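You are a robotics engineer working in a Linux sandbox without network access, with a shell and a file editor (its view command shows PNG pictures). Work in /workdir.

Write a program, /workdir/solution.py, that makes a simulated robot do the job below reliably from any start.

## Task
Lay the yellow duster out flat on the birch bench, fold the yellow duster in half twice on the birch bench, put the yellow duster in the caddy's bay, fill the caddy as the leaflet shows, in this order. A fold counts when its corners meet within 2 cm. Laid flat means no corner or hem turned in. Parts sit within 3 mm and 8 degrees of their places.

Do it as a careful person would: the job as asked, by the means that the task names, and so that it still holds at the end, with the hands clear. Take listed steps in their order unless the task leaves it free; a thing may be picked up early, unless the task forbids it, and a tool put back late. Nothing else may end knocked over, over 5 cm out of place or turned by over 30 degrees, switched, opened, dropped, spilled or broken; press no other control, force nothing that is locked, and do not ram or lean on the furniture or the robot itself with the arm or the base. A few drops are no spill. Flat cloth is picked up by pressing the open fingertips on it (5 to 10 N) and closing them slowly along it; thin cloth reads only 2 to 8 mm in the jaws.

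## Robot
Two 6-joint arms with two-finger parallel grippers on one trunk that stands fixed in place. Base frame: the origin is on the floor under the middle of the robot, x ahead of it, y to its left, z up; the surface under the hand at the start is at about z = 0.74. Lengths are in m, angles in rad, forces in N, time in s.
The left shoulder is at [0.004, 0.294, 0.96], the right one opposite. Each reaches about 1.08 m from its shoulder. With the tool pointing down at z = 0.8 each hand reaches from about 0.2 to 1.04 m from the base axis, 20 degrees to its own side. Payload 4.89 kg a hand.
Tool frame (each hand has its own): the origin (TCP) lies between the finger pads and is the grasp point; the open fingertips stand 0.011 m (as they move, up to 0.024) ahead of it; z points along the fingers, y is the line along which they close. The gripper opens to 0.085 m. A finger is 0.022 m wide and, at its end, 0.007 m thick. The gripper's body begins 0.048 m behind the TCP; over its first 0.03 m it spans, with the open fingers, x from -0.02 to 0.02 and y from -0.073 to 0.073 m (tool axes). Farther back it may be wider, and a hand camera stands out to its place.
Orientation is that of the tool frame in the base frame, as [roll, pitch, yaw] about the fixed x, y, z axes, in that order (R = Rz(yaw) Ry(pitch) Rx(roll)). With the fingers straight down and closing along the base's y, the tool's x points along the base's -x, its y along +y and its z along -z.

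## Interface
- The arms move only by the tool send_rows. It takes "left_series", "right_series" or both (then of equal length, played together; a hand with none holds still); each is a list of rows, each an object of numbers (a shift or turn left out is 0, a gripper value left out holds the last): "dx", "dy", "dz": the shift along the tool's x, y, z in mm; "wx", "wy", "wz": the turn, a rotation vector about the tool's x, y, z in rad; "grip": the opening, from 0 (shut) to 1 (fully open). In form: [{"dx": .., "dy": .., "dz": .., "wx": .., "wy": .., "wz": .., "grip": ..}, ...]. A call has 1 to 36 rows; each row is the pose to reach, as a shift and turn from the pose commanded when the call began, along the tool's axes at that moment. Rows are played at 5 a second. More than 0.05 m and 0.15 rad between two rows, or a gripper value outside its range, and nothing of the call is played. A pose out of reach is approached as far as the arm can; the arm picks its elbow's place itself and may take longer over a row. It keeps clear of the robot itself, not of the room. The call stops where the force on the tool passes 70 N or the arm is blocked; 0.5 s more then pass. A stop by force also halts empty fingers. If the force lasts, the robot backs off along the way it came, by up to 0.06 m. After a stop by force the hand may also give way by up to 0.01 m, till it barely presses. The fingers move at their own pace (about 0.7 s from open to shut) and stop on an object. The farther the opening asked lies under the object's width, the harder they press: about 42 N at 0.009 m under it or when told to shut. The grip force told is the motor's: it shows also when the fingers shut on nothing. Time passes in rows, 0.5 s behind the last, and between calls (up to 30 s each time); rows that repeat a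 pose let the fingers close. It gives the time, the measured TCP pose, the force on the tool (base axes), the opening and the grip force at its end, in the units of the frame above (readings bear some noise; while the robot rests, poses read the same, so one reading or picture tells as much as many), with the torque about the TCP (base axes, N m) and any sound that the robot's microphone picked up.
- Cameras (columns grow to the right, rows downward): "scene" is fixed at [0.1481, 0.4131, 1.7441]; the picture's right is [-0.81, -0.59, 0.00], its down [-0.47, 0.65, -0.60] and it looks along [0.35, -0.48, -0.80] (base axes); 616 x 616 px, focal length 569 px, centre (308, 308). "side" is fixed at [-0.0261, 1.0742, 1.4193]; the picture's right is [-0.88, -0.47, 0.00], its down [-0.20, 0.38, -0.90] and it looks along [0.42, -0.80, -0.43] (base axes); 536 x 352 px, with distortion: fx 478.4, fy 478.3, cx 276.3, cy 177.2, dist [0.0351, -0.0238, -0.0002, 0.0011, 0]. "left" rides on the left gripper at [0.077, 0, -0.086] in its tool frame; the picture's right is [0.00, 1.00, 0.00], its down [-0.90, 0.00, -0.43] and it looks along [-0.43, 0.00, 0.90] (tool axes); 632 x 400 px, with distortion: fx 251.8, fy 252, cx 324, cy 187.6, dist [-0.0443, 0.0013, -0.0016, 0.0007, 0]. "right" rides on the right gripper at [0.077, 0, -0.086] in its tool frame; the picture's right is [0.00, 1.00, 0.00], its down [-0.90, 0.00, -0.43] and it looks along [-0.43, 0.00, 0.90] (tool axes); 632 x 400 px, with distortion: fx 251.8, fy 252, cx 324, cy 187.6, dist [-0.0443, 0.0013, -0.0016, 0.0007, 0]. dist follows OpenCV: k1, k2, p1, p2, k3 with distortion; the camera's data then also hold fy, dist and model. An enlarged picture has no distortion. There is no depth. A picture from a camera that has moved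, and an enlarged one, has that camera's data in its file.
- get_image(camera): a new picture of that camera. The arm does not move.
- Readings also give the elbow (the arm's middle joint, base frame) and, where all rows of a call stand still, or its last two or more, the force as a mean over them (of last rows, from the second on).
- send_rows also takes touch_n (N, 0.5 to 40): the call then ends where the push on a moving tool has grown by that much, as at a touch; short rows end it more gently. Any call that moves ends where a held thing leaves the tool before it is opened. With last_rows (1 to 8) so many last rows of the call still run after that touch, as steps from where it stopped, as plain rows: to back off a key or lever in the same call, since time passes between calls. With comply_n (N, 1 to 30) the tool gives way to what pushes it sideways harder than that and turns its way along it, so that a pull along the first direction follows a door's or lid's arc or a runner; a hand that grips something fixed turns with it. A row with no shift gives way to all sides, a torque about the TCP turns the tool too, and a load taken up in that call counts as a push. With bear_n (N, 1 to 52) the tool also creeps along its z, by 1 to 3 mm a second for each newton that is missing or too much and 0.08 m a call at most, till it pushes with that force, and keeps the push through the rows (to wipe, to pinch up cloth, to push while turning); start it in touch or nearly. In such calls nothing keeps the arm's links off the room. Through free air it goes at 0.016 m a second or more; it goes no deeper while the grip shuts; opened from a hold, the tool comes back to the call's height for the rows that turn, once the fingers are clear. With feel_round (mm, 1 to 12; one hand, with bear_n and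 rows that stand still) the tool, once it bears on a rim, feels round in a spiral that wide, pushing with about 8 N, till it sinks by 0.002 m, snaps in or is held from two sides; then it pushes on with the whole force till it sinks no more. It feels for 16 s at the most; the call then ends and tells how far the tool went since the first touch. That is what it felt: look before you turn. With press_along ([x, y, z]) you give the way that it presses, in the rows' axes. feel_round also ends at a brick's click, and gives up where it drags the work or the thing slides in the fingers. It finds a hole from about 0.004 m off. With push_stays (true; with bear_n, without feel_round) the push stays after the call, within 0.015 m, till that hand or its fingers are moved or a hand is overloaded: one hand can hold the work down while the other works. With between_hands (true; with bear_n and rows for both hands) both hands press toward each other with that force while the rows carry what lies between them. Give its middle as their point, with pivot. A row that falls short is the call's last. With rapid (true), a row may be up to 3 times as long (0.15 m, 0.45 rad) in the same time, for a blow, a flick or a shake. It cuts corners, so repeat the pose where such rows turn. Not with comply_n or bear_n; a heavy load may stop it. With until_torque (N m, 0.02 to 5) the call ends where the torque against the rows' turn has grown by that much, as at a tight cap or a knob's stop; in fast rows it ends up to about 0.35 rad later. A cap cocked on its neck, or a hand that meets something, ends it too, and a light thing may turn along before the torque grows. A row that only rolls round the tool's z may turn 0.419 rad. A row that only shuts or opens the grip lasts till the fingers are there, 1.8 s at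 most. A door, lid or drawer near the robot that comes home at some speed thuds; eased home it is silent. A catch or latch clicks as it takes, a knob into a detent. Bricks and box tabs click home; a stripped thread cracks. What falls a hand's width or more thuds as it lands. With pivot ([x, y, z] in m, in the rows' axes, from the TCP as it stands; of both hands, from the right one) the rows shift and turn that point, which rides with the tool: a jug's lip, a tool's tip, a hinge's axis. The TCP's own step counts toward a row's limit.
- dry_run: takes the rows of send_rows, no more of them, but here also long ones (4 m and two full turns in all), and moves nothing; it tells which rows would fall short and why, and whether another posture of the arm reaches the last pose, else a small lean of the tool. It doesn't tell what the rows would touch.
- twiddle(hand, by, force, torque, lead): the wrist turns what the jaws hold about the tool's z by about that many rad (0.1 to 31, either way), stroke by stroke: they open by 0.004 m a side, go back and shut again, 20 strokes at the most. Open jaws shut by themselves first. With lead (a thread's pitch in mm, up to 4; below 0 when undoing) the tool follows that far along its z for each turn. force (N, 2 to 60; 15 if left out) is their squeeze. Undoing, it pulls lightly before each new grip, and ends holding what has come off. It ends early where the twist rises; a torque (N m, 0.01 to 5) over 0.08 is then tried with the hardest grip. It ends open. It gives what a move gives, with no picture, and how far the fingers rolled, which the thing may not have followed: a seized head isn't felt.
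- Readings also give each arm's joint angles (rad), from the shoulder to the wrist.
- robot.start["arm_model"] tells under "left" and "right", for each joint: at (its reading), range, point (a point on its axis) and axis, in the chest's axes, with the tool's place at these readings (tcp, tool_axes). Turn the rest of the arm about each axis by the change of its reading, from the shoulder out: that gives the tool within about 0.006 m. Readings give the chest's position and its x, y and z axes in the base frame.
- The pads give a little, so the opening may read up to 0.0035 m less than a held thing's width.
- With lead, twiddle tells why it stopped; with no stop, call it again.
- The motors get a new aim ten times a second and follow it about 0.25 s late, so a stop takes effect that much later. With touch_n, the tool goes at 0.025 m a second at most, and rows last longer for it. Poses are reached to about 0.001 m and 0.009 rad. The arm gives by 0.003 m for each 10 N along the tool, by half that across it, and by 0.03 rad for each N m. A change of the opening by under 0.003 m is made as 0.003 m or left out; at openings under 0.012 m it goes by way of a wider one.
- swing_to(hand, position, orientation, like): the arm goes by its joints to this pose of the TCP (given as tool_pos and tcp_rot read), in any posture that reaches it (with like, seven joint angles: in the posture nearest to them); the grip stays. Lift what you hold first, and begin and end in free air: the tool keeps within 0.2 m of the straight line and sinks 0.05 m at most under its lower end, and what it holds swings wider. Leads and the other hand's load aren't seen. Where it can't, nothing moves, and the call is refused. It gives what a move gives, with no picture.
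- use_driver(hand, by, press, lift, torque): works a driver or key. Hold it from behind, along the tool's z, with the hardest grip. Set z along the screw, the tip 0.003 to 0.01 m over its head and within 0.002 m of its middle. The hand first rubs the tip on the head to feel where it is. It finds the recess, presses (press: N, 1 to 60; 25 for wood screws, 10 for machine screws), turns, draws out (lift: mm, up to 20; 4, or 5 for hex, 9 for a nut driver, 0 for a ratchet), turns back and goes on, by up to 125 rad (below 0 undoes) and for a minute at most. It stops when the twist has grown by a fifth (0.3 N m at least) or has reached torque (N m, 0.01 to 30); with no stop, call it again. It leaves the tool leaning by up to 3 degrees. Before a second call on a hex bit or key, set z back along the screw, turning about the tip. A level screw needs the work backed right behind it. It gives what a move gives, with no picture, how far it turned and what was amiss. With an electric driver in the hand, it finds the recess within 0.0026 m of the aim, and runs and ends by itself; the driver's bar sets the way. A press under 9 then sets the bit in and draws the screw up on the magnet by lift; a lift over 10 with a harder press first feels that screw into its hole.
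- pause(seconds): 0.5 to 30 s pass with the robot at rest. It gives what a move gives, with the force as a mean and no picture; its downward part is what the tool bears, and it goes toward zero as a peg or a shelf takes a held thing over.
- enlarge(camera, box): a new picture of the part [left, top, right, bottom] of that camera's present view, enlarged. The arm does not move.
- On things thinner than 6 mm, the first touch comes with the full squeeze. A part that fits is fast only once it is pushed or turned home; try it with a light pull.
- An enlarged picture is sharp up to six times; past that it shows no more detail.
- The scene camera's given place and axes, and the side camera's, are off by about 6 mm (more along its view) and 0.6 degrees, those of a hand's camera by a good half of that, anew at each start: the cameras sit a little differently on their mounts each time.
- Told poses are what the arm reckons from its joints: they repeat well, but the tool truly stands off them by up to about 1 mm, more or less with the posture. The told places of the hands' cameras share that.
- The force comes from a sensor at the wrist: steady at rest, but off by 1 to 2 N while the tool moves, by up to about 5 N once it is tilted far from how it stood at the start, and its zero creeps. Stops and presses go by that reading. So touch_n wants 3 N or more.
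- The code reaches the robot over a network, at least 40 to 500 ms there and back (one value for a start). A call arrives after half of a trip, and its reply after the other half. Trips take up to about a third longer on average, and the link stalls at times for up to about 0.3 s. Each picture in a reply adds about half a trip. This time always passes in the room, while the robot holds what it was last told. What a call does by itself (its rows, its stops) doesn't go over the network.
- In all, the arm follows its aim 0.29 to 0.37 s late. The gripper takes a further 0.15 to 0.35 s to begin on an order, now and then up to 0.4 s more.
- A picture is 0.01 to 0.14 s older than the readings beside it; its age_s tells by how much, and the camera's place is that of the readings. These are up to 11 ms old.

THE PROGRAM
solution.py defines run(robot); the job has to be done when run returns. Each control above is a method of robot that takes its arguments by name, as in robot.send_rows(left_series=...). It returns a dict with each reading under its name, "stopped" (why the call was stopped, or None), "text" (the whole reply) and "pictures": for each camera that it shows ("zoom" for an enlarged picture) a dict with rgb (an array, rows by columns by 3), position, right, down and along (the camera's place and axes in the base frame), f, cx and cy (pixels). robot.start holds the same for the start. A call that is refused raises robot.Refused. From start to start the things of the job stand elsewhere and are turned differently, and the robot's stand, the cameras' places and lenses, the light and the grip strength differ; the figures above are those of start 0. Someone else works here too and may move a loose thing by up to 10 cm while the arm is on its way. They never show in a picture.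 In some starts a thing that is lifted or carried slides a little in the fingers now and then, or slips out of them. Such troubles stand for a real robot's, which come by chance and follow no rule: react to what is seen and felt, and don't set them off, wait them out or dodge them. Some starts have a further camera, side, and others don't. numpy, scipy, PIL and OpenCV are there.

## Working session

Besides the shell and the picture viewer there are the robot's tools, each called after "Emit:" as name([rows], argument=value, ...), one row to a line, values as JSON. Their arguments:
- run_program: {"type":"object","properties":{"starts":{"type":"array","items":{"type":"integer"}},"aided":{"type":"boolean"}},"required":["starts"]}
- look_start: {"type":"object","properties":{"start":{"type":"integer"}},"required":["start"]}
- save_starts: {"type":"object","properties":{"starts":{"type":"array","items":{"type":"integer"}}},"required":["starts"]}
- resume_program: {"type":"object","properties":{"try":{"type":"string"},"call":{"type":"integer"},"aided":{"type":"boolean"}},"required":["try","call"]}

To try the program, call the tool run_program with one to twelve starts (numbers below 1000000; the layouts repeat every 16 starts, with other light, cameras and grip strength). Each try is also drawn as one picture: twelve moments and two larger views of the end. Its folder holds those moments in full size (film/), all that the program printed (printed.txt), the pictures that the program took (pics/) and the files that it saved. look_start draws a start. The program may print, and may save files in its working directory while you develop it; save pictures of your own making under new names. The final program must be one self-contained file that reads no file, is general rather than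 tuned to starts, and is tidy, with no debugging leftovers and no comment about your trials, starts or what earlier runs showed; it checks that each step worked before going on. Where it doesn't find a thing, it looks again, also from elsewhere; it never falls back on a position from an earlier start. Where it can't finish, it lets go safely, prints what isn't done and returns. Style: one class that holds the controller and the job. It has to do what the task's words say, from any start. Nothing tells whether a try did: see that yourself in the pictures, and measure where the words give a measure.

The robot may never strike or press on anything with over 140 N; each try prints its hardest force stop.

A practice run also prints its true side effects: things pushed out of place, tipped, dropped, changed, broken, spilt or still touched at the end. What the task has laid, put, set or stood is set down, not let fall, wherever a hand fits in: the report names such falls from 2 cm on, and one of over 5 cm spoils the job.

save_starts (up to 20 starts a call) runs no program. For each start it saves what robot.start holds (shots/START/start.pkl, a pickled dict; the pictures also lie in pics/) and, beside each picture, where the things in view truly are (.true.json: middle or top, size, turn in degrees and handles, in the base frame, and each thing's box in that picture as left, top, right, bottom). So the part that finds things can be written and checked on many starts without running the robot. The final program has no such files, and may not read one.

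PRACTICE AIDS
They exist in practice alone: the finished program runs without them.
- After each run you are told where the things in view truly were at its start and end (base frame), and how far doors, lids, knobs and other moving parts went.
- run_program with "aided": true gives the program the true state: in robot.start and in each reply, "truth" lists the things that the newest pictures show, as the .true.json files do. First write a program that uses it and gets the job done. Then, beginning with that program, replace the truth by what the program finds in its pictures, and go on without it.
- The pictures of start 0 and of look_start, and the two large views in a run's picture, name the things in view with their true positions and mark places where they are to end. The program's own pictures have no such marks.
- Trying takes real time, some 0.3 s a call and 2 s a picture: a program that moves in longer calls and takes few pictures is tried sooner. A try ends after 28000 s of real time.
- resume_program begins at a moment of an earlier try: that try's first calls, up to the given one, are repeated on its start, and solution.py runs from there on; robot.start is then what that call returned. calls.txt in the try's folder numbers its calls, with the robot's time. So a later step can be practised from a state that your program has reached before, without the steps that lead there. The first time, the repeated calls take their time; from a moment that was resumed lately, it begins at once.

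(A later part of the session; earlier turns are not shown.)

```bash
cd /workdir/dev/src && cat 40_parts.py 50_ctl.py 55_room.py
```

```text
# ---------------------------------------------------------------- the parts

# Each kind is round. bands: (height over the foot, radius, paint), with None for the part's own colour;
# rings: (height, radius) of edges that run round it; grip: how far over the foot the fingertips take it.
BOTTLE = SimpleNamespace(height=0.066, radius=0.012, body="amber", grip=0.029,
                         bands=[(0.005, 0.012, "amber"), (0.012, 0.012, "amber"), (0.020, 0.012, "amber"),
                                (0.029, 0.012, "white"), (0.036, 0.012, "white"), (0.0415, 0.012, None),
                                (0.055, 0.0093, None), (0.062, 0.0093, None)],
                         rings=[(0.0005, 0.0118), (0.0267, 0.012), (0.0383, 0.012), (0.0655, 0.0091)])
JAR = SimpleNamespace(height=0.045, radius=0.0194, body="cream", grip=0.027,
                      bands=[(0.004, 0.0188, "cream"), (0.010, 0.0188, "cream"), (0.016, 0.0188, "cream"),
                             (0.025, 0.019, "white"), (0.032, 0.019, None), (0.038, 0.0194, None), (0.042, 0.0194, None)],
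                      rings=[(0.0005, 0.0185), (0.019, 0.019), (0.0345, 0.019), (0.0445, 0.0192)])
BRUSH = SimpleNamespace(height=0.121, radius=0.006, body="brush", grip=0.058,
                        bands=[(z, 0.006, None) for z in np.linspace(0.03, 0.075, 8)], rings=[(0.087, 0.0048)])
# In the leaflet's order: colour, kind and the socket's place on the caddy.
PARTS = ([(paint, BOTTLE, (0.03774 * (k - 2), -0.0557))
          for k, paint in enumerate(("pine", "cherry", "mahogany", "walnut", "ebony"))]
         + [(paint, JAR, (0.0477 * (k - 1), -0.122)) for k, paint in enumerate(("white", "dark", "gilt"))]
         + [("brush", BRUSH, (x, -0.122)) for x in (-0.086, 0.086)])


def frames_toward(view, feet, axes):
    """For round things, the axis and the directions to their front and their side, as a view has them; and the sight."""
    sight = unit(view.eye - feet - 0.03 * axes)
    side = unit(np.cross(axes, sight))
    return np.stack([axes, np.cross(side, axes), side], -2), sight


def colour_fits(views, kind, paints, feet, axes, hidden=0.0):
    """From 0 to 1, for each of the paints and each pose: how well the views show such a part there."""
    bands = [band for band in kind.bands if band[0] > hidden]
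    spots = [((z, r * np.cos(turn), r * np.sin(turn)), paint or "own", 1) for z, r, paint in bands for turn in (-0.7, 0, 0.7)]
    spots += [((z, 0, side * (kind.radius + 0.005)), "beside", 2) for z, _, _ in bands[1::2] for side in (-1, 1)]
    if kind is not BRUSH:
        spots += [((kind.height, *(0.6 * bands[-1][1] * way(turn))), "own", 0) for turn in np.arange(6) * np.pi / 3]
    local, regions, faces = map(np.array, zip(*spots))
    shown, weights = [], []
    for view in views:
        frames, sight = frames_toward(view, feet, axes)
        shown.append(chances(view, feet[:, None] + local @ frames, [kind.body, "white", *paints]))
        facing = np.maximum(np.sum(frames * sight[:, None], -1), 0) ** 3 + (0, 0, 0.5)
        weights.append(facing[:, faces] * ~np.isnan(shown[-1][0]))
    (body, white, *owns), weights = np.nan_to_num(np.swapaxes(shown, 0, 1)), np.array(weights)

    def share(values, region):
        inside = weights * (regions == region)
        return (np.sum(values * inside, (0, 2)) + 0.3 * (region != "own")) / (np.sum(inside, (0, 2)) + 0.4)

    common = [share(values, region) for values, region in ((body, kind.body), (white, "white")) if region in regions]
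    return np.array([np.prod([*common, share(own, "own") ** 2, share(1 - np.maximum(body, own), "beside")], 0)
                     ** (1 / (len(common) + 3)) for own in owns])


def settle(fit, middle, axis):
    """Improve a pose by trying others round it, and tell its fit; what stands upright stays so."""
    random = np.random.default_rng(0)
    spreads = np.array([0.002, 0.002, 0, 0, 0, 0] if axis[2] == 1 else [0.003, 0.003, 0.004, 0.15, 0.15, 0.15])
    for scale in (1, 1, 0.7, 0.5, 0.3):
        noise = np.vstack([np.zeros(6), random.normal(size=(50, 6)) * scale * spreads])
        middles, axes = middle + noise[:, :3], unit(axis + noise[:, 3:])
        best = np.argsort(-fit(middles, axes))[:4]
        middle, axis = middles[best].mean(0), unit(axes[best].mean(0))
    return fit(middle[None], axis[None])[0], middle, axis


def search_parts(views, floor, kind, paints):
    """Poses (foot, axis) at which parts of a kind seem to stand or lie on the floor's cells, and their fits by paint."""
    def fit(middles, axes):
        return colour_fits(views, kind, paints, middles - axes * kind.height / 2, axes).max(0)

    found = []
    blur(views, floor.mean(0), 0.002)
    for rise, choices in ((kind.height / 2, [UP]), (kind.radius, at_height(way(np.arange(20) * np.pi / 10), 0))):
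        cells = floor + rise * UP
        filled = average([chances(view, cells, paints)[0] if kind is BRUSH
                          else 1 - np.sum(chances(view, cells, ["wood", "board"]), 0) for view in views])
        cells = cells[np.argsort(-filled)[:np.clip(np.sum(filled > 0.4), 1, 20000 // len(choices))]]
        middles, axes = np.repeat(cells, len(choices), 0), np.tile(choices, (len(cells), 1))
        fits = fit(middles, axes)
        for _ in range(len(paints) + 3):
            best = np.argmax(fits)
            if fits[best] < 0.3:
                break
            _, middle, axis = max((settle(fit, middles[best], axes[best] * turn) for turn in (1, (-1, -1, 1))),
                                  key=lambda settled: settled[0])
            foot = middle - axis * kind.height / 2
            edged = min(edge_fit(views, kind, foot, axis) / 0.3, 1)
            found.append((foot, axis, edged * colour_fits(views, kind, paints, foot[None], axis[None])[:, 0]))
            fits[length(middles - middles[best]) < 1.7 * kind.radius] = 0
    return found


def blur(views, place, reach):
    """Give views their tones as blurred for finding edges within this reach of a place."""
    for view in views:
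        view.blurred = cv2.GaussianBlur(tones(view.rgb), (0, 0), 0.8 * reach * view.focal[0] / length(view.eye - place))


def edges_of(view, kind, foot, axis):
    """Points on the edges that a part at this pose shows in a view, and the directions across them."""
    frame, sight = frames_toward(view, foot, axis)
    turns = np.arange(40) * np.pi / 20
    sidelong = frame[1] @ sight > 0.2
    sides = [(z + shift, 0, side * r) for z, r, _ in kind.bands for side in (-1, 1) for shift in (-0.002, 0, 0.002) if sidelong]
    points, tangents = [np.reshape(sides, (-1, 3)) @ frame], [np.tile(axis, (len(sides), 1))]
    for z, r in kind.rings:
        facing_end = z > kind.height - 0.001 if axis @ sight > 0 else z < 0.001
        shown = way(turns if facing_end else turns[(np.cos(turns) > 0.1) & sidelong])
        points.append(z * axis + r * shown @ frame[1:])
        tangents.append(across(shown) @ frame[1:])
    return foot + np.vstack(points), unit(np.cross(np.vstack(tangents), sight))


def steps_across(view, points, normals, shifts):
    """How much the tone changes between neighbouring shifts across edges; zero where the view doesn't show them."""
    pixels = project(view, points[:, None] + normals[:, None] * shifts[:, None])
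    seen = np.all(sample(view.clear, pixels) == 255, 1, keepdims=True)
    return seen * length(np.diff(sample(view.blurred, pixels), axis=1) * (1, 1.4, 1.4))


def edge_fit(views, kind, foot, axis):
    """How marked the edges of a part at this pose are in the views, which come blurred."""
    return np.mean(np.sqrt(np.vstack([steps_across(view, *edges_of(view, kind, foot, axis), np.array([-0.002, 0.002]))
                                      for view in views] + [[0]])))


def sharpen_pose(views, kind, foot, axis):
    """A part's pose fitted to its edges in close views. What stands keeps its height, and stays upright unless it is a brush."""
    standing = axis[2] > 0.9
    free = np.array([1, 1, not standing, *[not standing or kind is BRUSH] * 3], float)
    for reach in (0.004, 0.003, 0.002, 0.002, 0.0012, 0.0012, 0.0008, 0.0008):
        blur(views, foot, reach / 4)
        shifts, design, misses, trust = np.linspace(-reach, reach, 22), [], [], []
        for view in views:
            points, normals = edges_of(view, kind, foot, axis)
            steps = steps_across(view, points, normals, shifts)
            between = (shifts[1:] + shifts[:-1]) / 2
            peaks = (steps * np.exp(-(between / reach) ** 2)) ** 6 + 1e-30
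            design.append(np.hstack([normals, np.cross(points - foot, normals) / 0.03]) * free)
            misses.append(peaks @ between / peaks.sum(1))
            trust.append(np.minimum(steps.max(1) / 0.03, 1))
        design, misses, trust = map(np.concatenate, (design, misses, trust))
        change = np.zeros(6)
        for _ in range(4):
            weighted = design.T * trust / (1 + ((misses - design @ change) / (0.5 * reach)) ** 2)
            change = np.linalg.solve(weighted @ design + 0.05 * np.eye(6), weighted @ misses)
        foot, axis = foot + change[:3], unit(axis + np.cross(change[3:] / 0.03, axis))
    return foot, axis


def centre_of_rings(view, middle, radius):
    """The common centre of the level, round edges of about this radius that a view shows near a place."""
    blur([view], middle, 0.0002)
    rays = at_height(way(np.arange(48) * np.pi / 24), 0)
    for step in (0.0003, 0.0001):
        middles = middle + at_height(plan_grid((-5, -5), (6, 6), 1).reshape(-1, 2) * step, 0)
        steps = steps_across(view, (middles[:, None] + radius * rays).reshape(-1, 3), np.tile(rays, (len(middles), 1)),
                             np.arange(-0.002, 0.0013, 0.00015))
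        middle = middles[np.argmax(np.sum(np.sqrt(steps).reshape(len(middles), 48, -1).mean(1) ** 4, 1))]
    return middle


class CaddyJob:
    """Controls the two arms and does the job with them."""

    def __init__(self, robot):
        self.robot = robot
        self.reading = dict(robot.start)
        chest = np.array(self.reading["chest axes"]).T
        self.shoulder = {hand: self.reading["chest position"] + chest @ robot.start["arm_model"][hand]["point"][0]
                         for hand in HANDS}
        self.aim = {hand: self.measured(hand) for hand in HANDS}
        self.aim_known = dict.fromkeys(HANDS, True)
        self.opening = dict.fromkeys(HANDS, OPEN)
        self.mount = {hand: np.zeros(6) for hand in HANDS}
        self.corner = None          # the bench's near right corner
        self.caddy = None           # x, y and yaw
        self.blocks = {}            # the faces of hulls round the things that stay where they are
        self.parts = []

    # ------------------------------------------------------------ moving

    def measured(self, hand):
        axes = Rotation.from_euler("xyz", self.reading[hand + "_tcp_rot"]).as_matrix()
        return self.unwound(hand, pose_from(self.reading[hand + "_tool_pos"], axes))

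    def force(self, hand):
        return np.array(self.reading[hand + "_contact_force"])

    def width(self, hand):
        return self.reading[hand + "_grip_width"]

    def pan(self, hand, wrist):
        """The heading of the arm when its wrist is over this place."""
        out = wrist[..., :2] - self.shoulder[hand][:2]
        return heading(out) + np.sign(self.shoulder[hand][1]) * np.arcsin(np.minimum(0.134 / length(out), 1))

    def unwound(self, hand, poses):
        """The same poses, with yaw counted from the middle of the wrist's range."""
        poses = np.array(poses, float)
        pan = self.pan(hand, poses[..., :3] - 0.242 * axes_of(poses)[..., 2])
        poses[..., 3] = pan + wrap(poses[..., 3] - pan)
        return poses

    def play(self, rows, grips=None, **options):
        """Send each hand through its poses, one a row; tells why the robot stopped early, if it did."""
        count = len(next(iter(rows.values())))
        for first in range(0, count, 36):
            series = {}
            for hand, poses in rows.items():
                poses = np.asarray(poses)[first:first + 36]
                axes = axes_of(self.aim[hand])
                steps = np.hstack([(poses[:, :3] - self.aim[hand][:3]) @ axes * 1000,
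                                   Rotation.from_matrix(axes.T @ axes_of(poses)).as_rotvec()])
                series[hand + "_series"] = [dict(zip(("dx", "dy", "dz", "wx", "wy", "wz"), step))
                                            for step in steps.tolist()]
                if grips is not None:
                    for row, opening in zip(series[hand + "_series"], grips[first:first + 36]):
                        row["grip"] = float(np.clip(opening / OPEN, 0, 1))
                        self.opening[hand] = opening
                self.aim[hand] = poses[-1].copy()
            reply = self.robot.send_rows(**series, **options)
            self.reading.update(reply)
            for hand in rows:
                cut_short = reply["stopped"] or "bear_n" in options or hand + " hand out of reach" in reply["text"]
                if cut_short or not self.aim_known[hand]:
                    self.aim[hand] = self.measured(hand)
                    self.aim_known[hand] = not cut_short and length(self.force(hand)) < 3
            if reply["stopped"]:
                return reply["stopped"]
        return None

    def rows_through(self, goals, speed, starts=None):
        """Rows that lead each hand through its waypoints, all in step, easing in and out."""
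        ways = {hand: np.vstack([(starts or self.aim)[hand], poses]) for hand, poses in goals.items()}
        for points in ways.values():
            points[:, 3] = np.unwrap(points[:, 3])
        legs = [np.diff(points, axis=0) for points in ways.values()]
        spans = np.max([np.maximum(length(leg[:, :3]) / speed, (np.abs(leg[:, 3]) + length(leg[:, 4:])) / 0.72)
                        for leg in legs], 0) + 1e-6
        knots = np.concatenate([[0], np.cumsum(spans)])
        count = int(np.ceil(knots[-1] * 5))
        pace = np.array([0.5] + [1.0] * (count - 1) + [0.5]) if count > 2 else np.ones(count)
        times = np.cumsum(pace) / pace.sum() * knots[-1]
        return {hand: np.stack([np.interp(times, knots, column) for column in points.T], 1)
                for hand, points in ways.items()}

    def move(self, goals, speed=0.24, grip=None, **options):
        rows = self.rows_through(goals, speed)
        count = len(next(iter(rows.values())))
        return self.play(rows, None if grip is None else [grip] * count, **options)

    def set_grip(self, hands, openings, **options):
        """Work the fingers through these openings while the hands stand still."""
        return self.play({hand: [self.aim[hand]] * len(openings) for hand in hands}, openings, **options)

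    # ------------------------------------------------------------ looking

    def look(self, hand, at=None):
        """A picture from a hand's camera; given points, an enlarged one that just shows them."""
        if at is None:
            picture = self.robot.get_image(camera=hand)["pictures"][hand]
        else:
            whole = self.camera_of(hand)
            pixels = project(whole, at)
            size = np.array(whole.rgb.shape[1::-1])
            low, high = pixels.min(0), pixels.max(0)
            half = size / 2 * np.clip(np.max((high - low) / size), 1 / 6, 1)
            middle = np.clip((low + high) / 2, half, size - half)
            box = np.round([*(middle - half), *(middle + half)]).astype(int).tolist()
            picture = self.robot.enlarge(camera=hand, box=box)["pictures"]["zoom"]
        view = view_from(picture)
        view.hand, view.pose, view.opening = hand, self.measured(hand), self.width(hand)
        return mounted(view, self.mount[hand])

    def camera_of(self, hand, pose=None):
        """The hand's camera as it would stand at a pose."""
        view, start = view_from(self.robot.start["pictures"][hand]), self.robot.start
        first = Rotation.from_euler("xyz", start[hand + "_tcp_rot"]).as_matrix()
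        pose = self.aim[hand] if pose is None else pose
        change = axes_of(pose) @ first.T
        view.told_eye = pose[:3] + change @ (view.told_eye - start[hand + "_tool_pos"])
        view.told_axes = view.told_axes @ change.T
        return mounted(view, self.mount[hand])

    @staticmethod
    def viewpoint(target, distance, yaw, slant=(0.0, 0.0)):
        """The pose that has the target in the clear part of the picture, seen along a slant from above."""
        axes = axes_of(pose_of(target, yaw, slant))
        axes = axes @ Rotation.from_rotvec([0, 0.2, 0]).as_matrix()
        sight = axes_of(pose_of(target, yaw, slant))[:, 2]
        return pose_from(target - distance * sight - axes @ [0.077, 0, -0.086], axes)

    # ------------------------------------------------------------ keeping clear

    def balls(self, hand, poses, opening):
        """Centres and radii of balls that cover a hand and its arm at each pose, and the reserve of reach."""
        poses, own = np.atleast_2d(poses), hand_balls(opening)
        centres, radii, within = arm_balls(self.shoulder[hand], poses)
        placed = poses[:, None, :3] + own[:, :3] @ axes_of(poses).transpose(0, 2, 1)
        return np.concatenate([placed, centres], 1), np.concatenate([own[:, 3], radii]), within

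    def room_gap(self, points, but=()):
        """How far points are from the walls, the shelf and the things on the bench, but for the named ones."""
        x, y, z = np.moveaxis(points - at_height(self.corner, BENCH), -1, 0)
        gaps = [y, BENCH_SIZE[0] - x, np.maximum(SHELF[0] - x, SHELF[1] - z)]
        gaps += [hull_gap(points, faces) for faces in self.blocks.values()]
        if "caddy" not in but:
            gaps.append(box_gap(points, at_height(self.caddy, BENCH), self.caddy[2], [*CADDY_HALF, CADDY_TOP - BENCH]))
        return np.min(gaps, 0)

    def clearance(self, hand, poses, opening, but=()):
        """For each pose, the least gap between the room and the hand or arm; below zero where out of reach."""
        centres, radii, within = self.balls(hand, poses, opening)
        gaps = self.room_gap(centres, but)
        gaps = np.where(radii > 0.01, np.minimum(gaps, centres[..., 2] - BENCH), gaps) - radii
        return np.where(within > 0, gaps.min(1), within - 0.1)

    def apart(self, left, right, opening, crosswise=False):
        """The gap between the two arms at pairs of poses, or at every left pose with every right one."""
        (a, a_radii, _), (b, b_radii, _) = self.balls("left", left, opening), self.balls("right", right, opening)
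        keep = (a_radii > 0.007) | (np.arange(len(a_radii)) % 7 == 0)
        a, b, both = a[:, keep], b[:, keep], a_radii[keep, None] + b_radii[keep]

        def gaps(one, other):
            squares = np.sum(one ** 2, -1)[..., None] + np.sum(other ** 2, -1)[..., None, :]
            return (np.sqrt(np.abs(squares - 2 * one @ np.swapaxes(other, -1, -2))) - both).min((-1, -2))

        return np.array([gaps(one, b) for one in a]) if crosswise else gaps(a, b)

    def leeway(self, rows, opening, but=()):
        """The least gap to the room and between the arms along rows; a hand without rows stands still."""
        left, right = (rows.get(hand, self.aim[hand]) for hand in HANDS)
        return min(self.apart(left, right, opening).min(),
                   *(self.clearance(hand, poses, opening, but).min() for hand, poses in rows.items()))

    def travel(self, goals, grip=None, margin=0.012):
        """Bring hands to their goals through free air, by a detour where the straight way isn't clear."""
        opening = max(self.opening[hand] for hand in goals) if grip is None else grip
        ends = [{hand: self.aim[hand] for hand in goals}, goals]
        margin = min(margin, *(self.leeway(end, opening) - 0.002 for end in ends))

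        def detour(hand, height, aside):
            first, last = self.unwound(hand, [self.aim[hand], goals[hand]])
            middle = (first + last) / 2
            middle[1] += aside * np.sign(self.shoulder[hand][1])
            middle[0] -= aside / 2
            stops = np.array([first, middle, last])
            stops[:, 2] = np.maximum(stops[:, 2], height)
            return [*stops, goals[hand]]

        for height, aside in ((0, 0), (0.92, 0), (0.92, 0.08), (1.03, 0), (1.03, 0.1), (1.03, 0.2), (1.12, 0.1)):
            rows = self.rows_through({hand: detour(hand, height, aside) for hand in goals}, 0.24)
            if self.leeway(rows, opening) >= max(margin, -0.002):
                count = len(next(iter(rows.values())))
                stopped = self.play(rows, None if grip is None else [grip] * count)
                if stopped:
                    raise RuntimeError("the arm was stopped on its way: " + stopped)
                return
        raise RuntimeError("there is no clear way for the arm")

    def parked(self, hand):
        return pose_of((0.38, 0.28 * np.sign(self.shoulder[hand][1]), 1.04))

    def face(self, hand, target, distance, yaw, slant=(0.0, 0.0), others=None):
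        """Bring a hand's camera before a target, as nearly from this side as there is room."""
        shifts = plan_grid((-0.6, -0.6), (0.61, 0.61), 0.1).reshape(-1, 2)
        for shift in shifts[np.argsort(length(shifts))]:
            goals = {hand: self.viewpoint(target, distance, yaw, slant + shift), **(others or {})}
            if self.leeway(goals, OPEN) > 0.025:
                return self.travel(goals, OPEN)
        raise RuntimeError("the camera can't be brought into place")
```

```bash
cd /workdir/dev/src && cat 60_cloth.py 90_run.py; cd ..; cat devlib.py e7.py e5.py
```

```text
    # ------------------------------------------------------------ the duster

    def see_duster(self, near):
        """Look at the duster from above and from four sides, and trace it."""
        self.face("left", at_height(near, BENCH), 0.44, 0, others={"right": self.parked("right")})
        grid = plan_grid(near - 0.3, near + 0.3, 0.002)
        cells = grid[largest_patch(ndimage.binary_closing(duster_cover(self.look("left"), grid) > 0.4, iterations=2))]
        low, high = cells.min(0) - 0.015, cells.max(0) + 0.015
        frame = [(x, y, z) for x in (low[0], high[0]) for y in (low[1], high[1]) for z in (BENCH, BENCH + 0.02)]
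        views = []
        for slant in 0.27 * way(np.radians([0, 90, 180, 270])):
            self.face("left", at_height((low + high) / 2, BENCH), 0.43, 0, slant)
            views.append(self.look("left", frame))
        return trace_duster(views, plan_grid(low - 0.01, high + 0.01, 0.001))

    def free_lane(self):
        """The middle and the heading of the freest stretch of bench that both hands can lay the duster along."""
        spots = plan_grid(self.corner + (0.16, 0.8), self.corner + (0.28, 1.1), 0.01).reshape(-1, 2)
        cells = plan_grid((-0.16, -0.14), (0.161, 0.141), 0.02).reshape(-1, 2)
        lanes = []
        for yaw in np.arange(-0.45, 0.46, 0.15):
            places = spots[:, None] + turned(cells, yaw)
            gaps = np.minimum(self.room_gap(at_height(places, BENCH)), places[..., 0] - self.corner[0] + 0.01).min(1)
            merits = np.minimum(gaps, 0.045) - 0.1 * length(spots - self.shoulder["right"][:2]) - 0.02 * abs(yaw)
            lanes.append((merits.max(), spots[np.argmax(merits)], yaw))
        return max(lanes, key=lambda lane: lane[0])[1:]

    @staticmethod
    def hands_at(plan, stations):
        """The poses of a plan's hands at stations.

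        A station is the place between their fingertips, the heading and length of their line, and their lean backward.
        """
        return {hand: np.array([tip_pose((*((x, y) + side * gap / 2 * way(line)), z), line + plan.twists[hand],
                                         -side * plan.splays[hand] * way(line) - tilt * way(plan.drag), 0)
                                for x, y, z, line, gap, tilt in stations])
                for hand, side in zip(HANDS, (1, -1)) if hand in plan.pinches}

    @staticmethod
    def laying(plan, gap):
        """Stations that lay hanging cloth down by drawing it along."""
        return [(*(plan.end[:2] - back * way(plan.drag)), plan.end[2] + up, plan.line, gap, tilt * plan.tilt)
                for back, up, tilt in ((plan.run, plan.hang + 0.01, 0), (0.04, 0.025, 1), (0, 0, 1))]

    def pinch_choices(self, hand, holds, opening):
        """Places, poses and costs of the ways in which a hand can pinch at one of these holds (place, yaw, cost)."""
        choices = [(place, yaw + turn, cost + abs(lean), lean) for place, yaw, cost in holds
                   for turn in (0, np.pi) for lean in (0, -0.25, 0.25, -0.45, 0.45, -0.6, 0.6)]
        poses = self.unwound(hand, [tip_pose(place + UP * (0.004 + 0.011 * abs(np.sin(lean))), yaw, lean * way(yaw), opening)
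                                    for place, yaw, _, lean in choices])
        clear = np.minimum(self.clearance(hand, poses, opening), self.clearance(hand, raised(poses, 0.06), opening)) > 0.004
        return (np.array([choice[0] for choice in choices])[clear], poses[clear],
                np.array([choice[2] for choice in choices])[clear])

    def plan_carry(self, holds, ends, hang, run, opening, tilt=0.0, but=()):
        """How two hands best pinch cloth, lift it and lay it down, or None.

        holds: for each of the two pinches, its choices (place, yaw, cost).
        ends: choices (place between the hands, heading of the drag, heading from the first pinch to the second).
        hang, run: how far the cloth hangs down, and how far it is drawn along.
        """
        plans = []
        for order in ((0, 1), (1, 0)):
            places, poses, costs = zip(*(self.pinch_choices(hand, holds[number], opening) for hand, number in zip(HANDS, order)))
            if not all(map(len, poses)):
                continue
            between = self.apart(*poses, opening, crosswise=True)
            for end, drag, line in ends:
                line = line + np.pi * order[1]
                turn = wrap(line - heading(places[0][0] - places[1][0]))
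                if abs(turn) > 2.1 or np.sin(line) < -0.3:
                    continue
                left, right = (np.where(np.abs(poses[k][:, 3] + turn - self.pan(hand, end)) < 2.8, costs[k], np.inf)
                               for k, hand in enumerate(HANDS))
                total = left[:, None] + right + 0.2 * abs(turn) + np.where(between > 0.014, -8 * np.minimum(between, 0.04), np.inf)
                for i, j in zip(*np.unravel_index(np.argsort(total, axis=None)[:10], total.shape)):
                    span = places[0][i] - places[1][j]
                    plans.append(SimpleNamespace(
                        pinches={"left": poses[0][i], "right": poses[1][j]}, middle=(places[0][i] + places[1][j]) / 2,
                        first=heading(span), line=heading(span) + wrap(line - heading(span)), gap=length(span) - (0.004 if tilt else 0.025),
                        end=end, drag=drag, hang=hang, run=run, opening=opening, tilt=tilt, but=but, cost=total[i, j]))
        return next((plan for plan in sorted(plans, key=lambda plan: plan.cost) if plan.cost < np.inf and self.plan_way(plan)), None)

    def plan_way(self, plan):
        """Complete a plan with the hands' way from the pinches to where they lay the cloth; tells whether one is clear."""
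        lay = self.laying(plan, plan.gap)
        lifted = np.array([*plan.middle[:2], BENCH + 0.6 * plan.hang, plan.first, plan.gap, 0])
        over = np.linspace(lifted, lay[0], 2 + int(abs(plan.line - plan.first) / 0.35))
        plan.twists = {hand: pose[3] - plan.first for hand, pose in plan.pinches.items()}
        for splays in sorted(itertools.product((0, 0.25, 0.5), (0, 0.25, 0.45, 0.6)), key=sum):
            plan.splays = dict(zip(HANDS, splays))
            if self.leeway(self.hands_at(plan, lay), 0.02, plan.but) < 0.012:
                continue
            ways = {hand: np.vstack([raised(plan.pinches[hand], 0.02), poses])
                    for hand, poses in self.hands_at(plan, [*over, *lay[1:]]).items()}
            rows = self.rows_through(ways, 0.24, {hand: poses[0] for hand, poses in ways.items()})
            if self.leeway(rows, 0.012, plan.but) > 0.01:
                plan.lift = {hand: poses[:-2] for hand, poses in ways.items()}
                return True
        return False

    def pinch(self, poses, opening):
        """Press the open fingertips on the cloth and close them along it; tells whether all hands hold some."""
        self.travel({hand: raised(pose, 0.06) for hand, pose in poses.items()}, opening)
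        self.move(poses, 0.1)
        self.set_grip(poses, [opening] * 3 + [*np.linspace(opening, 0, 9)] + [0, 0], bear_n=7)
        self.log('pinched', [self.width(hand) for hand in poses])
        return all(self.width(hand) > 0.0006 for hand in poses)

    def let_go(self, hands, opening=0.03):
        self.set_grip(hands, [opening] * 3)
        self.move({hand: raised(self.aim[hand], 0.07) for hand in hands}, 0.12)

    def tips(self, hand):
        return self.aim[hand][:3] + tip_reach(self.opening[hand]) * axes_of(self.aim[hand])[:, 2]

    def carry(self, plan):
        """Pinch the cloth, lift it, draw it taut between the hands and lay it down; tells whether it stayed in hand."""
        hands = list(plan.pinches)
        if not self.pinch(plan.pinches, plan.opening):
            self.let_go(hands)
            return False
        held = not self.move(plan.lift, 0.16)
        if held and len(hands) == 2:
            gaps = np.arange(plan.gap, 1.3 * DUSTER, 0.02)
            gaps = [gap for gap in gaps if self.leeway(self.hands_at(plan, self.laying(plan, gap)), 0.02, plan.but) > 0.005]
            self.move(self.hands_at(plan, self.laying(plan, max(gaps))[:1]), 0.012, touch_n=3)
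            self.log('stretch', plan.gap, length(self.tips("left") - self.tips("right")), self.force('left'), self.force('right'))
            plan.gap = max(length(self.tips("left") - self.tips("right")) - 0.006, plan.gap)
            self.move(self.hands_at(plan, self.laying(plan, plan.gap)[:1]), 0.05)
        self.film('hang')
        if held:
            held = not self.move(self.hands_at(plan, self.laying(plan, plan.gap)[1:]), 0.14)
        self.film('laid')
        if not held:
            drop = min(self.tips(hand)[2] for hand in hands) - CADDY_TOP - 0.01
            self.move({hand: raised(self.aim[hand], -max(drop, 0)) for hand in hands}, 0.14)
        if plan.tilt:
            self.set_grip(hands, [0.014] * 3)
            self.move({hand: self.aim[hand] - np.r_[0.05 * axes_of(self.aim[hand])[:, 2], 0, 0, 0] for hand in hands}, 0.06)
        else:
            self.let_go(hands)
        return held

    @staticmethod
    def holds_at(place, inward, corner, opening):
        """Ways to pinch the cloth at a corner, or at a point of its hem."""
        if corner:
            return [(at_height(place + 0.022 * way(inward), BENCH), inward + turn, 2 * abs(turn))
                    for turn in (0, -0.3, 0.3, -0.7, 0.7)]
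        return [(at_height(place + (0.012 + opening / 2 * abs(np.sin(turn))) * way(inward), BENCH), inward + turn, 0.3 * abs(turn))
                for turn in (0, -0.5, 0.5, -1.0, 1.0, 1.57)]

    def spread_once(self, duster):
        """Take the duster by the ends of its best hem and lay it down anew."""
        middle, yaw = self.free_lane()
        ends = [(at_height(middle + 0.135 * way(drag), BENCH + 0.006), drag, drag + np.pi / 2) for drag in (yaw, yaw + np.pi)]
        for score, hem in find_hems(duster)[:12]:
            hang = np.hypot(DUSTER - 0.015, max(DUSTER - length(hem[1][0] - hem[0][0]), 0))
            plan = self.plan_carry([self.holds_at(*end, 0.04) for end in hem], ends, hang, 0.295, 0.04)
            self.log('hem', round(score, 3), hem, plan and (plan.cost, plan.splays, plan.drag))
            if plan:
                self.note(hem=hem, pinches=plan.pinches)
                return self.carry(plan)
        return self.draw_out(duster, ends)

    def draw_out(self, duster, ends):
        """With one hand, take the duster by the sharpest point of its outline that is free and lay it down anew."""
        angles, inward = corner_angles(duster.outline)
        for i in np.argsort(angles + 30 * duster.thickness)[::3]:
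            places, poses, costs = self.pinch_choices("left", self.holds_at(duster.outline[i], inward[i], True, 0.04), 0.04)
            for k in np.argsort(costs)[:4]:
                end, drag, _ = min(ends, key=lambda end: np.cos(end[1] - inward[i]))
                plan = SimpleNamespace(pinches={"left": poses[k]}, middle=places[k], first=0, line=wrap(drag + np.pi - inward[i]),
                                       gap=0, end=end, drag=drag, hang=0.34, run=0.295, opening=0.04, tilt=0, but=())
                if self.plan_way(plan):
                    self.note(pinches=plan.pinches)
                    return self.carry(plan)
        raise RuntimeError("the duster lies where no hand can take it")

    def fold(self, corners, sides):
        """Halve the cloth: pinch it along the line between the middles of two opposite sides, lift it and lay it down."""
        middle, yaw = self.free_lane()
        plans = []
        for side in sides:
            a, b, c, d = np.roll(corners, -side, 0)
            first, second, hang = (a + b) / 2, (c + d) / 2, (length(b - a) + length(d - c)) / 4
            holds = [[(at_height(place + 0.016 * unit(other - place), BENCH), heading(other - place), 0)]
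                     for place, other in ((first, second), (second, first))]
            ends = [(at_height(middle + 0.04 * way(drag), BENCH + 0.012), drag, drag + turn)
                    for drag in (yaw, yaw + np.pi) for turn in (-np.pi / 2, np.pi / 2)]
            plans.append(self.plan_carry(holds, ends, hang, hang + 0.025, 0.05, 0.6))
        plan = min(filter(None, plans), key=lambda plan: plan.cost)
        self.log('fold', plan.pinches, plan.splays, plan.drag)
        self.note(pinches=plan.pinches)
        return self.carry(plan)


def run(robot):
    CaddyJob(robot).run()


import pickle, time
np.set_printoptions(precision=4,suppress=True,linewidth=200)
class Spy:
    "wraps the robot: logs calls, keeps the truth"
    def __init__(s,robot):
        s._r=robot; s.start=robot.start; s.Refused=robot.Refused; s.truth=robot.start.get('truth'); s.n=0; s.f=open('log.txt','a',buffering=1); s.t=0
    def __getattr__(s,k):
        f=getattr(s._r,k)
        def g(**kw):
            r=f(**kw); s.n+=1; s.t=r.get('time_s',s.t)
            if r.get('truth'): s.truth=r['truth']
            odd=[l[:170] for l in r['text'].split('\n') if not l.startswith(('left_','right_','chest','time_s','left joints','right joints','taken','stops so far')) and ' times; it has' not in l]
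            if odd: s.log('   !',k,odd)
            return r
        return g
    def log(s,*a): print(f'[{s.n} {s.t:.0f}]',*a,file=s.f)
    def thing(s,n):
        t=[t for t in (s.truth or []) if n in t['name']]
        return t[0] if t else None
class Dev(CaddyJob):
    def __init__(s,robot,origin=None):
        spy=Spy(robot); now=dict(robot.start)
        if origin:
            spy.start=pickle.load(open('/workdir/shots/%s/start.pkl'%origin.split('start')[1],'rb'))
        super().__init__(spy); s.k=0; s.log=s.robot.log; s.tag=''
        if origin:
            s.reading.update(now); s.aim={h:s.measured(h) for h in HANDS}; s.opening={h:s.width(h) for h in HANDS}
            import glob
            V=[pickle.load(open(f,'rb')) for f in sorted(glob.glob('/workdir/runs/%s/view*.pkl'%origin))]
            for v in V: s.mount[v['hand']]=v['mount']
            keep=spy.truth; spy.truth=[v for v in V if v['tag']=='survey'][0]['truth']
            if spy.truth: s.true_room()
            spy.truth=keep
    def look(s,hand,at=None):
        v=super().look(hand,at); s.k+=1
        d={k:x for k,x in vars(v).items() if isinstance(x,(np.ndarray,tuple,str,float)) and (k=='rgb' or np.size(x)<100)}
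        d['rgb']=cv2.imencode('.png',v.rgb)[1]; d['truth']=s.robot.truth; d['call']=s.robot.n; d['tag']=s.tag; d['mount']=s.mount[hand]
        pickle.dump(d,open('view%03d.pkl'%s.k,'wb')); return v
    def cl(s,tag=''):
        t=s.robot.thing('duster')
        if t: s.log(tag,'duster',t['own_corners'],t['lies_open'],t['top_z'])
    def st(s,h,tag=''): s.log(tag,h,s.measured(h),'err',(s.measured(h)-s.aim[h])[:3]*1000,'F',s.force(h),'w',s.width(h))
    def note(s,**k):
        pickle.dump(k,open('note%03d.pkl'%s.k,'wb'))
    def film(s,tag):
        if getattr(s,'filming',False):
            for c in ('side','scene'):
                if c in s.robot.start['pictures']:
                    cv2.imwrite('film%03d_%s.jpg'%(s.robot.n,tag),s.robot.get_image(camera=c)['pictures'][c]['rgb'][...,::-1]); break
    def true_room(s):
        T=s.robot.thing; b=np.array(T('bench')['top'][:2]); s.corner=b-np.array(BENCH_SIZE)/2
        c=T('finishing caddy'); bay=np.array(T('bay')['top']); s.caddy=np.array([*c['centre'][:2],heading(bay-c['centre'])-np.pi/2])
        P=b+(-0.032,0.525)+np.array([[-0.093,0.0],[-0.05,-0.06],[0.06,-0.09],[0.1,0],[0.06,0.1],[-0.05,0.1]])
        s.blocks={'shirt':spatial.ConvexHull(np.vstack([at_height(P,BENCH-0.05),at_height(P,BENCH+0.05),at_height(P.mean(0),BENCH+0.08)])).equations}
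        l=T('leaflet')
        if l:
            y=np.radians(l['yaw'])+np.pi/2; c=np.array(l['centre'][:2])
            s.blocks['leaflet']=spatial.ConvexHull([at_height(c+turned((x,w),y),z) for w in(-.21,.21) for x,z in((-.097,BENCH-.05),(-.097,BENCH+.005),(.097,BENCH-.05),(.097,1.005),(.07,1.005))]).equations
    def calibrate(s,hand):
        H=on_caddy(s.caddy,(0,-0.11)); sq=np.array([[a,e,0] for a in(-1,1) for e in(-1,1)]); S=[]; sg=1 if hand=='left' else -1
        tag=s.tag; s.tag='cal'
        for yaw,sl in ((0,(0,0)),(1.5,(0.2,-0.2*sg)),(-1.5,(0.2,-0.2*sg))):
            s.travel({hand:s.viewpoint(H,0.27,yaw-0.4*sg,sl)}); v=s.look(hand,H+sq*0.11)
            c,_=search_caddy(v,H[:2]-0.13,H[:2]+0.13); S.append((v,*sight_dots(v,c)))
        s.caddy,s.mount[hand],miss=fit_caddy(S,c,s.mount[hand]); s.log('cal',hand,s.caddy,s.mount[hand],miss,[len(x[1]) for x in S]); s.tag=tag
def run(robot):
    j=Dev(robot); T=j.robot.thing; sq=np.array([[a,e,0] for a in(-1,1) for e in(-1,1)])
    j.tag='survey'
    j.move({'left':j.viewpoint(at_height([0.46,0.5],BENCH),0.55,0),'right':j.viewpoint(at_height([0.46,-0.36],BENCH),0.55,0)})
    j.look('left'); j.look('right')
    j.move({'left':j.viewpoint(at_height([0.76,0.42],BENCH),0.55,0,(0.4,0)),'right':j.viewpoint(at_height([0.76,-0.2],BENCH),0.55,0,(0.4,0))})
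    j.look('left'); j.look('right')
    j.move({'left':j.viewpoint(at_height([0.5,0.06],BENCH),0.52,0),'right':j.parked('right')})
    j.look('left'); j.true_room()
    try:
        j.travel({'left':j.parked('left')})
        j.calibrate('right')
        j.tag='parts'; B=at_height(j.corner+(0.2,0.3),0.76)
        for sl in ((0.25,-0.3),(-0.2,-0.3),(0.05,0.15)):
            j.face('right',B,0.52,0,np.array(sl)); j.look('right',B+sq*[0.23,0.27,0])
        for k,t in enumerate([t for t in j.robot.truth if t['name'].split()[-1] in('bottle','jar','brush')]):
            P=np.array(t['centre']); j.tag='close%d '%k+t['name']
            if t['tilt']>10 or k%3==0:
                j.face('right',P,0.26,0,np.array((0.25,-0.3))); j.look('right',P+sq*0.06)
            j.face('right',P+UP*t['size'][2]/2*(t['tilt']<10),0.19,0); j.look('right',P+sq*0.06)
    except RuntimeError as e: j.log('ERR',e)
def run(robot):
    j=Dev(robot,'008_start10'); h='left'
    def C(): return np.array(j.robot.thing('duster')['own_corners'])
    def snap(tag):
        j.tag=tag; P=j.tips(h); j.look(h,P+np.array([[a,b,0] for a in(-.05,.05) for b in(-.05,.05)]))
    j.look(h); j.cl()
    # corner, inset, opening, force, wait, rows
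    for k,ins,w,F,wait,n in ((0,.026,.04,7,3,9),(3,.026,.04,7,3,9),(0,.026,.04,7,8,9),(3,.026,.04,10,6,9),(0,.032,.04,7,6,16),(3,.026,.03,7,6,7),(2,.026,.04,7,6,9),(1,.026,.04,7,6,9)):
        c=C(); u=heading(c.mean(0)-c[k]); yaw=u if np.cos(u)>0 else u+np.pi
        p=tip_pose(at_height(c[k,:2]+ins*way(u),BENCH+0.004),yaw,(0,0),w)
        j.travel({h:raised(p,0.04)},w); j.move({h:p},0.1)
        j.set_grip([h],[w]*wait+[*np.linspace(w,0,n)]+[0,0],bear_n=F)
        j.log('V',k,ins,w,F,wait,n,'-> w',j.width(h),'F',j.force(h),'tipz',j.measured(h)[2]-tip_reach(0)); snap('p')
        j.set_grip([h],[0]+[*np.linspace(0.012,w+0.006,6)]+[w+0.006]*2,bear_n=4)
        j.log('   open F',j.force(h),'w',j.width(h))
        j.move({h:raised(j.aim[h],0.04)},0.1); snap('r'); j.cl()
```

```bash
cd /workdir/dev && cat d11.py r2.py r3.py r4.py dv.py lg.sh t1.py; ls ../runs | tail -12; ls ../runs/011_start16 | head -50
```

```text
from dv import *
STARTS=[16,17,18,19,21,23,24,25,27,30]
def load(k):
    V=views(f'011_start{k}'); m=[v.mount for v in V if v.hand=='right'][-1]
    return [mounted(v,m if v.hand=='right' else np.zeros(6)) for v in V]
def true_parts(v,V=None):
    "name, centre, axis"
    out=[]; b=[thing(w,'stain board') for w in ([v]+(V or []))]; b=np.array([x for x in b if x][0]['centre'][:2])
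    for t in v.truth:
        if t['name'].split()[-1] in('bottle','jar','brush'):
            c=np.array(t['centre']); ax=UP
            if t['tilt']>20:
                u=way(np.radians(t['yaw']-90)); u=u*np.sign(u@(c[:2]-b)); a=np.radians(t['tilt']); ax=at_height(u*np.sin(a),np.cos(a))
                if 'dark' in t['name'] and t['yaw']==-132: ax=at_height(way(np.radians(-42)),0)
            out.append((t['name'].split()[0].replace('stubby','brush').replace('clear','white'),t['name'].split()[-1],c,ax))
    return out
def wood_of(V,hand):
    W=[]
    for v in V:
        if v.hand==hand and v.tag=='survey':
            g=plan_grid((0.4,-0.55),(0.65,0.6),0.005); W.append(tones(sample(v.rgb,project(v,at_height(g,BENCH)))).reshape(-1,3)[np.abs(g[...,1].ravel()-v.eye[1])<0.3])
    W=np.vstack(W); W=W[W[:,0]>3.5]; m=np.median(W[W[:,0]>np.median(W[:,0])],0)
    return m
def load(k):
    V=views(f'011_start{k}'); m=[v.mount for v in V if v.hand=='right'][-1]
    V=[mounted(v,m if v.hand=='right' else np.zeros(6)) for v in V]
    for v in V: v.clear=clear_of_fingers(v,v.pose,v.opening)
    W={h:wood_tone([v for v in V if v.tag=='survey' and v.hand==h]) for h in HANDS}
    for v in V: v.wood=W[v.hand]
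    return V
from d11 import *
def floor_of(c,q,L):
    g=plan_grid(c+(-.002,.04),c+(.5,.58),.003).reshape(-1,2); g=g[hull_gap(at_height(g,BENCH),L.equations)>0.015]
    return at_height(g,np.where(box_gap(at_height(g,0),at_height(q,0),q[2],[*BOARD_HALF,1])<0.008,BOARD_TOP,BENCH))
if __name__=='__main__':
  for k in (list(map(int,sys.argv[1:])) or STARTS):
    V=load(k); S=[v for v in V if v.tag=='survey']; c=find_corner(S); t0=time.time()
    P=[v for v in V if v.tag=='parts']
    q,fb=find_rectangle(P,at_height(plan_grid(c,c+(.5,.6),.003),BOARD_TOP),'board',BOARD_HALF)
    L=find_leaflet(S,c); [hide(v,L.points) for v in P]
    for v in P: v.blurred=cv2.GaussianBlur(tones(v.rgb),(0,0),1.0)
    TP=true_parts(P[-1],V); out=''; false=[]
    for kind in (BOTTLE,JAR,BRUSH):
        paints=list(dict.fromkeys(p for p,kd,_ in PARTS if kd is kind))
        F=search_parts(P,floor_of(c,q,L),kind,paints); used=set()
        for n,kd,cc,ax in TP:
            if n not in paints: continue
            i=paints.index(n); near=[m for m,f in enumerate(F) if length(f[0]+f[1]*kind.height/2-cc)<0.012]
            if not near: out+=f' {n}:MISSING'; continue
            m=max(near,key=lambda m:F[m][2][i]); f=F[m]; used|=set(near); o=np.delete(f[2],i)
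            out+=f' {n[:4]}{"L" if ax[2]<.9 else ""} {f[2][i]:.2f}/{edge_fit(P,kind,f[0],f[1],.002):.2f} {length(f[0]+f[1]*kind.height/2-cc)*1000:.0f},{np.degrees(np.arccos(min(1,f[1]@ax))):.0f}|'
        false+=[(paints[np.argmax(f[2])][:4],round(float(f[2].max()),2),round(float(edge_fit(P,kind,f[0],f[1],.002)),2),(f[0][:2]-c).round(2).tolist(),'SL'[int(f[1][2]<.9)]) for m,f in enumerate(F) if m not in used and min(length(f[0]+f[1]*kind.height/2-x[2]) for x in TP)>0.03]
    print(k,out,round(time.time()-t0,1),'\n    false',sorted(false,key=lambda x:-x[1])[:3])
from r2 import *
ims=[];lab=[]
def drawp(v,kind,foot,axis):
    c=project(v,foot+axis*kind.height*0.7); Z=2.2 if kind is not BRUSH else 1.2; im=cv2.warpAffine(bgr(v),np.array([[Z,0,190-Z*c[0]],[0,Z,190-Z*c[1]]]),(380,380),flags=cv2.INTER_CUBIC)
    for p in project(v,edges_of(v,kind,foot,axis)[0]): cv2.circle(im,tuple(np.round((p-c)*Z+190).astype(int).tolist()),1,(255,255,0),-1)
    return im
for k in (list(map(int,sys.argv[1:])) or STARTS):
    V=load(k); S=[v for v in V if v.tag=='survey']; c=find_corner(S); t0=time.time(); out=''
    for tag in dict.fromkeys(v.tag for v in V if v.tag[:5]=='close'):
        W=[v for v in V if v.tag==tag]; v=W[-1]; kind=dict(bottle=BOTTLE,jar=JAR,brush=BRUSH)[tag.split()[-1]]
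        aimed=v.eye+(0.78-v.eye[2])*0+0; TP=[t for t in true_parts(v,V) if t[1]==tag.split()[-1]]
        if not TP: continue
        n,_,cc,ax=min(TP,key=lambda t:length(t[2][:2]-v.eye[:2]))
        if kind is BRUSH and len(W)<2: continue
        b=[thing(w,'stain board') for w in V if w.call<=v.call and thing(w,'stain board')][-1]; q=np.array([*b['centre'][:2],np.radians(b['yaw']+90)])
        g=plan_grid(cc[:2]-.03,cc[:2]+.03,.003).reshape(-1,2); fl=at_height(g,np.where(box_gap(at_height(g,0),at_height(q,0),q[2],[*BOARD_HALF,1])<0.008,BOARD_TOP,BENCH))
        F=search_parts(W,fl,kind,[n])
        if not F: out+=f' {n} NONE|'; continue
        foot,axis,f=max(F,key=lambda f:f[2][0]); up=axis[2]==1 and kind is not BRUSH
        foot,axis=sharpen_pose(W,kind,foot,axis); e=(foot+axis*kind.height/2-cc)*1000
        out+=f' {n[:4]}{"" if axis[2]>.9 else "L"} {f[0]:.2f} {e[0]:.1f},{e[1]:.1f}'+('' if up else f',{e[2]:.1f} a{np.degrees(np.arccos(min(1,axis@ax))):.1f}')
        if up and len(W)==2: d=(sharpen_pose(W[:1],kind,foot,axis)[0]-sharpen_pose(W[1:],kind,foot,axis)[0])*1000; out+=f' d{d[0]:.1f},{d[1]:.1f}'
        out+='|'
        if k==18 and (up or kind is BRUSH) or axis@ax<0.995: ims.append(drawp(W[-1 if up else 0],kind,foot,axis)); lab.append(f'{k} {n}')
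    print(k,out,round(time.time()-t0,1))
if ims: show(ims[:10],5,lab)
from r2 import *
E=[]; acc=0; g=plan_grid((-.11,-.17),(.11,-.02),.0002)
for k in STARTS:
    V=load(k); C=[v for v in V if v.tag=='cal']; t=thing(C[0],'finishing caddy'); c0=np.array(t['centre'][:2])
    c,_=search_caddy(C[0],c0-.2,c0+.2); c,_,miss=fit_caddy([(v,*sight_dots(v,c)) for v in C],c)
    for v in C:
        acc=acc+sample(v.rgb,project(v,on_caddy(c,g))).astype(float)
        E.append([turned((centre_of_rings(v,on_caddy(c,np.array(p)),kd.radius+.0013)-on_caddy(c,np.array(p)))[:2],-c[2])*1000 for _,kd,p in PARTS])
    out=''
    for tag in dict.fromkeys(v.tag for v in V if v.tag[:5]=='close'):
        v=[v for v in V if v.tag==tag][-1]; kind=dict(bottle=BOTTLE,jar=JAR,brush=BRUSH)[tag.split()[-1]]
        TP=[t for t in true_parts(v,V) if t[1]==tag.split()[-1]]
        n,_,cc,ax=min(TP,key=lambda t:length(t[2][:2]-v.eye[:2]))
        if kind is BRUSH or ax[2]<1: continue
        f,_=sharpen_pose([v],kind,cc-UP*kind.height/2,UP); m=centre_of_rings(v,f+UP*kind.height,kind.rings[-1][1])
        out+=' %s %.1f,%.1f (%.1f,%.1f)'%(n[:3],*(m-cc)[:2]*1000,*(f-m)[:2]*1000)
    print(k,out)
E=np.array(E); print(np.median(E,0).round(2).T); print(E.std(0).round(2).T)
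im=np.uint8(acc/30)[...,::-1].transpose(1,0,2)[::-1].copy()
for _,kd,p in PARTS:
    for q in p+kd.radius*way(np.arange(0,6.28,.25)): cv2.circle(im,(int(round((q[0]+.11)/.0002)),int(round((-.02-q[1])/.0002))-1),1,(255,255,0),-1)
cv2.imwrite('/workdir/v/a.png',im)
from lib import *
import pickle,glob,sys,json,time
sys.path.append('/workdir'); from mont import mont
np.set_printoptions(precision=4,suppress=True,linewidth=200)
def lv(f,mount=np.zeros(6)):
    d=pickle.load(open(f,'rb')); d['rgb']=cv2.imdecode(d['rgb'],1); d['file']=f
    v=SimpleNamespace(**d)
    return v if mount is None else mounted(v,mount)
def views(d,tag=None,mount=None):
    V=[lv(f,mount) for f in sorted(glob.glob(f'/workdir/runs/{d}/view*.pkl'))]
    return [v for v in V if tag is None or v.tag==tag]
def bgr(v): return np.ascontiguousarray((v.rgb if hasattr(v,'rgb') else v)[...,::-1])
def thing(v,n):
    t=[t for t in v.truth if n in t['name']]; return t[0] if t else None
def show(ims,cols,labels=None,out='a',maxw=1900):
    w=max(i.shape[1] for i in ims); mont(ims,cols,f'/workdir/v/{out}.png',min(1,maxw/cols/w),labels)
#!/bin/bash
# lg.sh run pattern starts...
r=$1; p=$2; shift; shift
for k in "$@"; do echo "== $k"; grep -E "$p" ../runs/${r}_start$k/log.txt | sed 's/array//g;s/np.float64//g;s/np.True_/T/g;s/np.False_/F/g;s/  */ /g' | sed -E 's/([0-9]\.[0-9]{4})[0-9]+/\1/g' | cut -c1-${W:-170}; done
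from dv import *
exec(open('devlib.py').read())
class R:
    Refused=Exception
    def __init__(s,k):
        s.start=pickle.load(open(f'/workdir/shots/{k}/start.pkl','rb')); T={}
        for f in glob.glob(f'/workdir/shots/{k}/pics/*.true.json'):
            for t in json.load(open(f))['things']: T[t['name']+str(t.get('centre'))]=t
        s.start['truth']=list(T.values())
def job(k):
    j=Dev(R(k)); j.true_room(); return j
if __name__=='__main__':
  from vc import states
  for d in ('007_start0','007_start1','007_start4','007_start10','007_start13','007_start15'):
    k=int(d.split('start')[1]); j=job(k); tag,W,n=states(d)[0]
    j.robot.truth=views(d,'survey')[0].truth; j.true_room()
    c=np.array(thing(W[0],'duster')['centre'][:2]); t=time.time(); D=trace_duster(W[1:],plan_grid(c-.16,c+.16,.001)); t1=time.time()
    j.carry=lambda p:print('  plan',list(p.pinches),p.splays,p.drag,p.gap); j.note=lambda **k:0; j.log=lambda *a:print('  ',a[1],a[3] and 'ok',end='')
    j.aim['right']=j.parked('right')
    print(k,j.free_lane(),j.corner); j.spread_once(D); print(t1-t,time.time()-t1)
009_start10
010_start10
011_start16
011_start17
011_start18
011_start19
011_start21
011_start23
011_start24
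011_start25
011_start27
011_start30
calls.txt
film
film.png
log.txt
pics
printed.txt
solution.py
view001.pkl
view002.pkl
view003.pkl
view004.pkl
view005.pkl
view006.pkl
view007.pkl
view008.pkl
view009.pkl
view010.pkl
view011.pkl
view012.pkl
view013.pkl
view014.pkl
view015.pkl
view016.pkl
view017.pkl
view018.pkl
view019.pkl
view020.pkl
view021.pkl
view022.pkl
view023.pkl
view024.pkl
view025.pkl
view026.pkl
```

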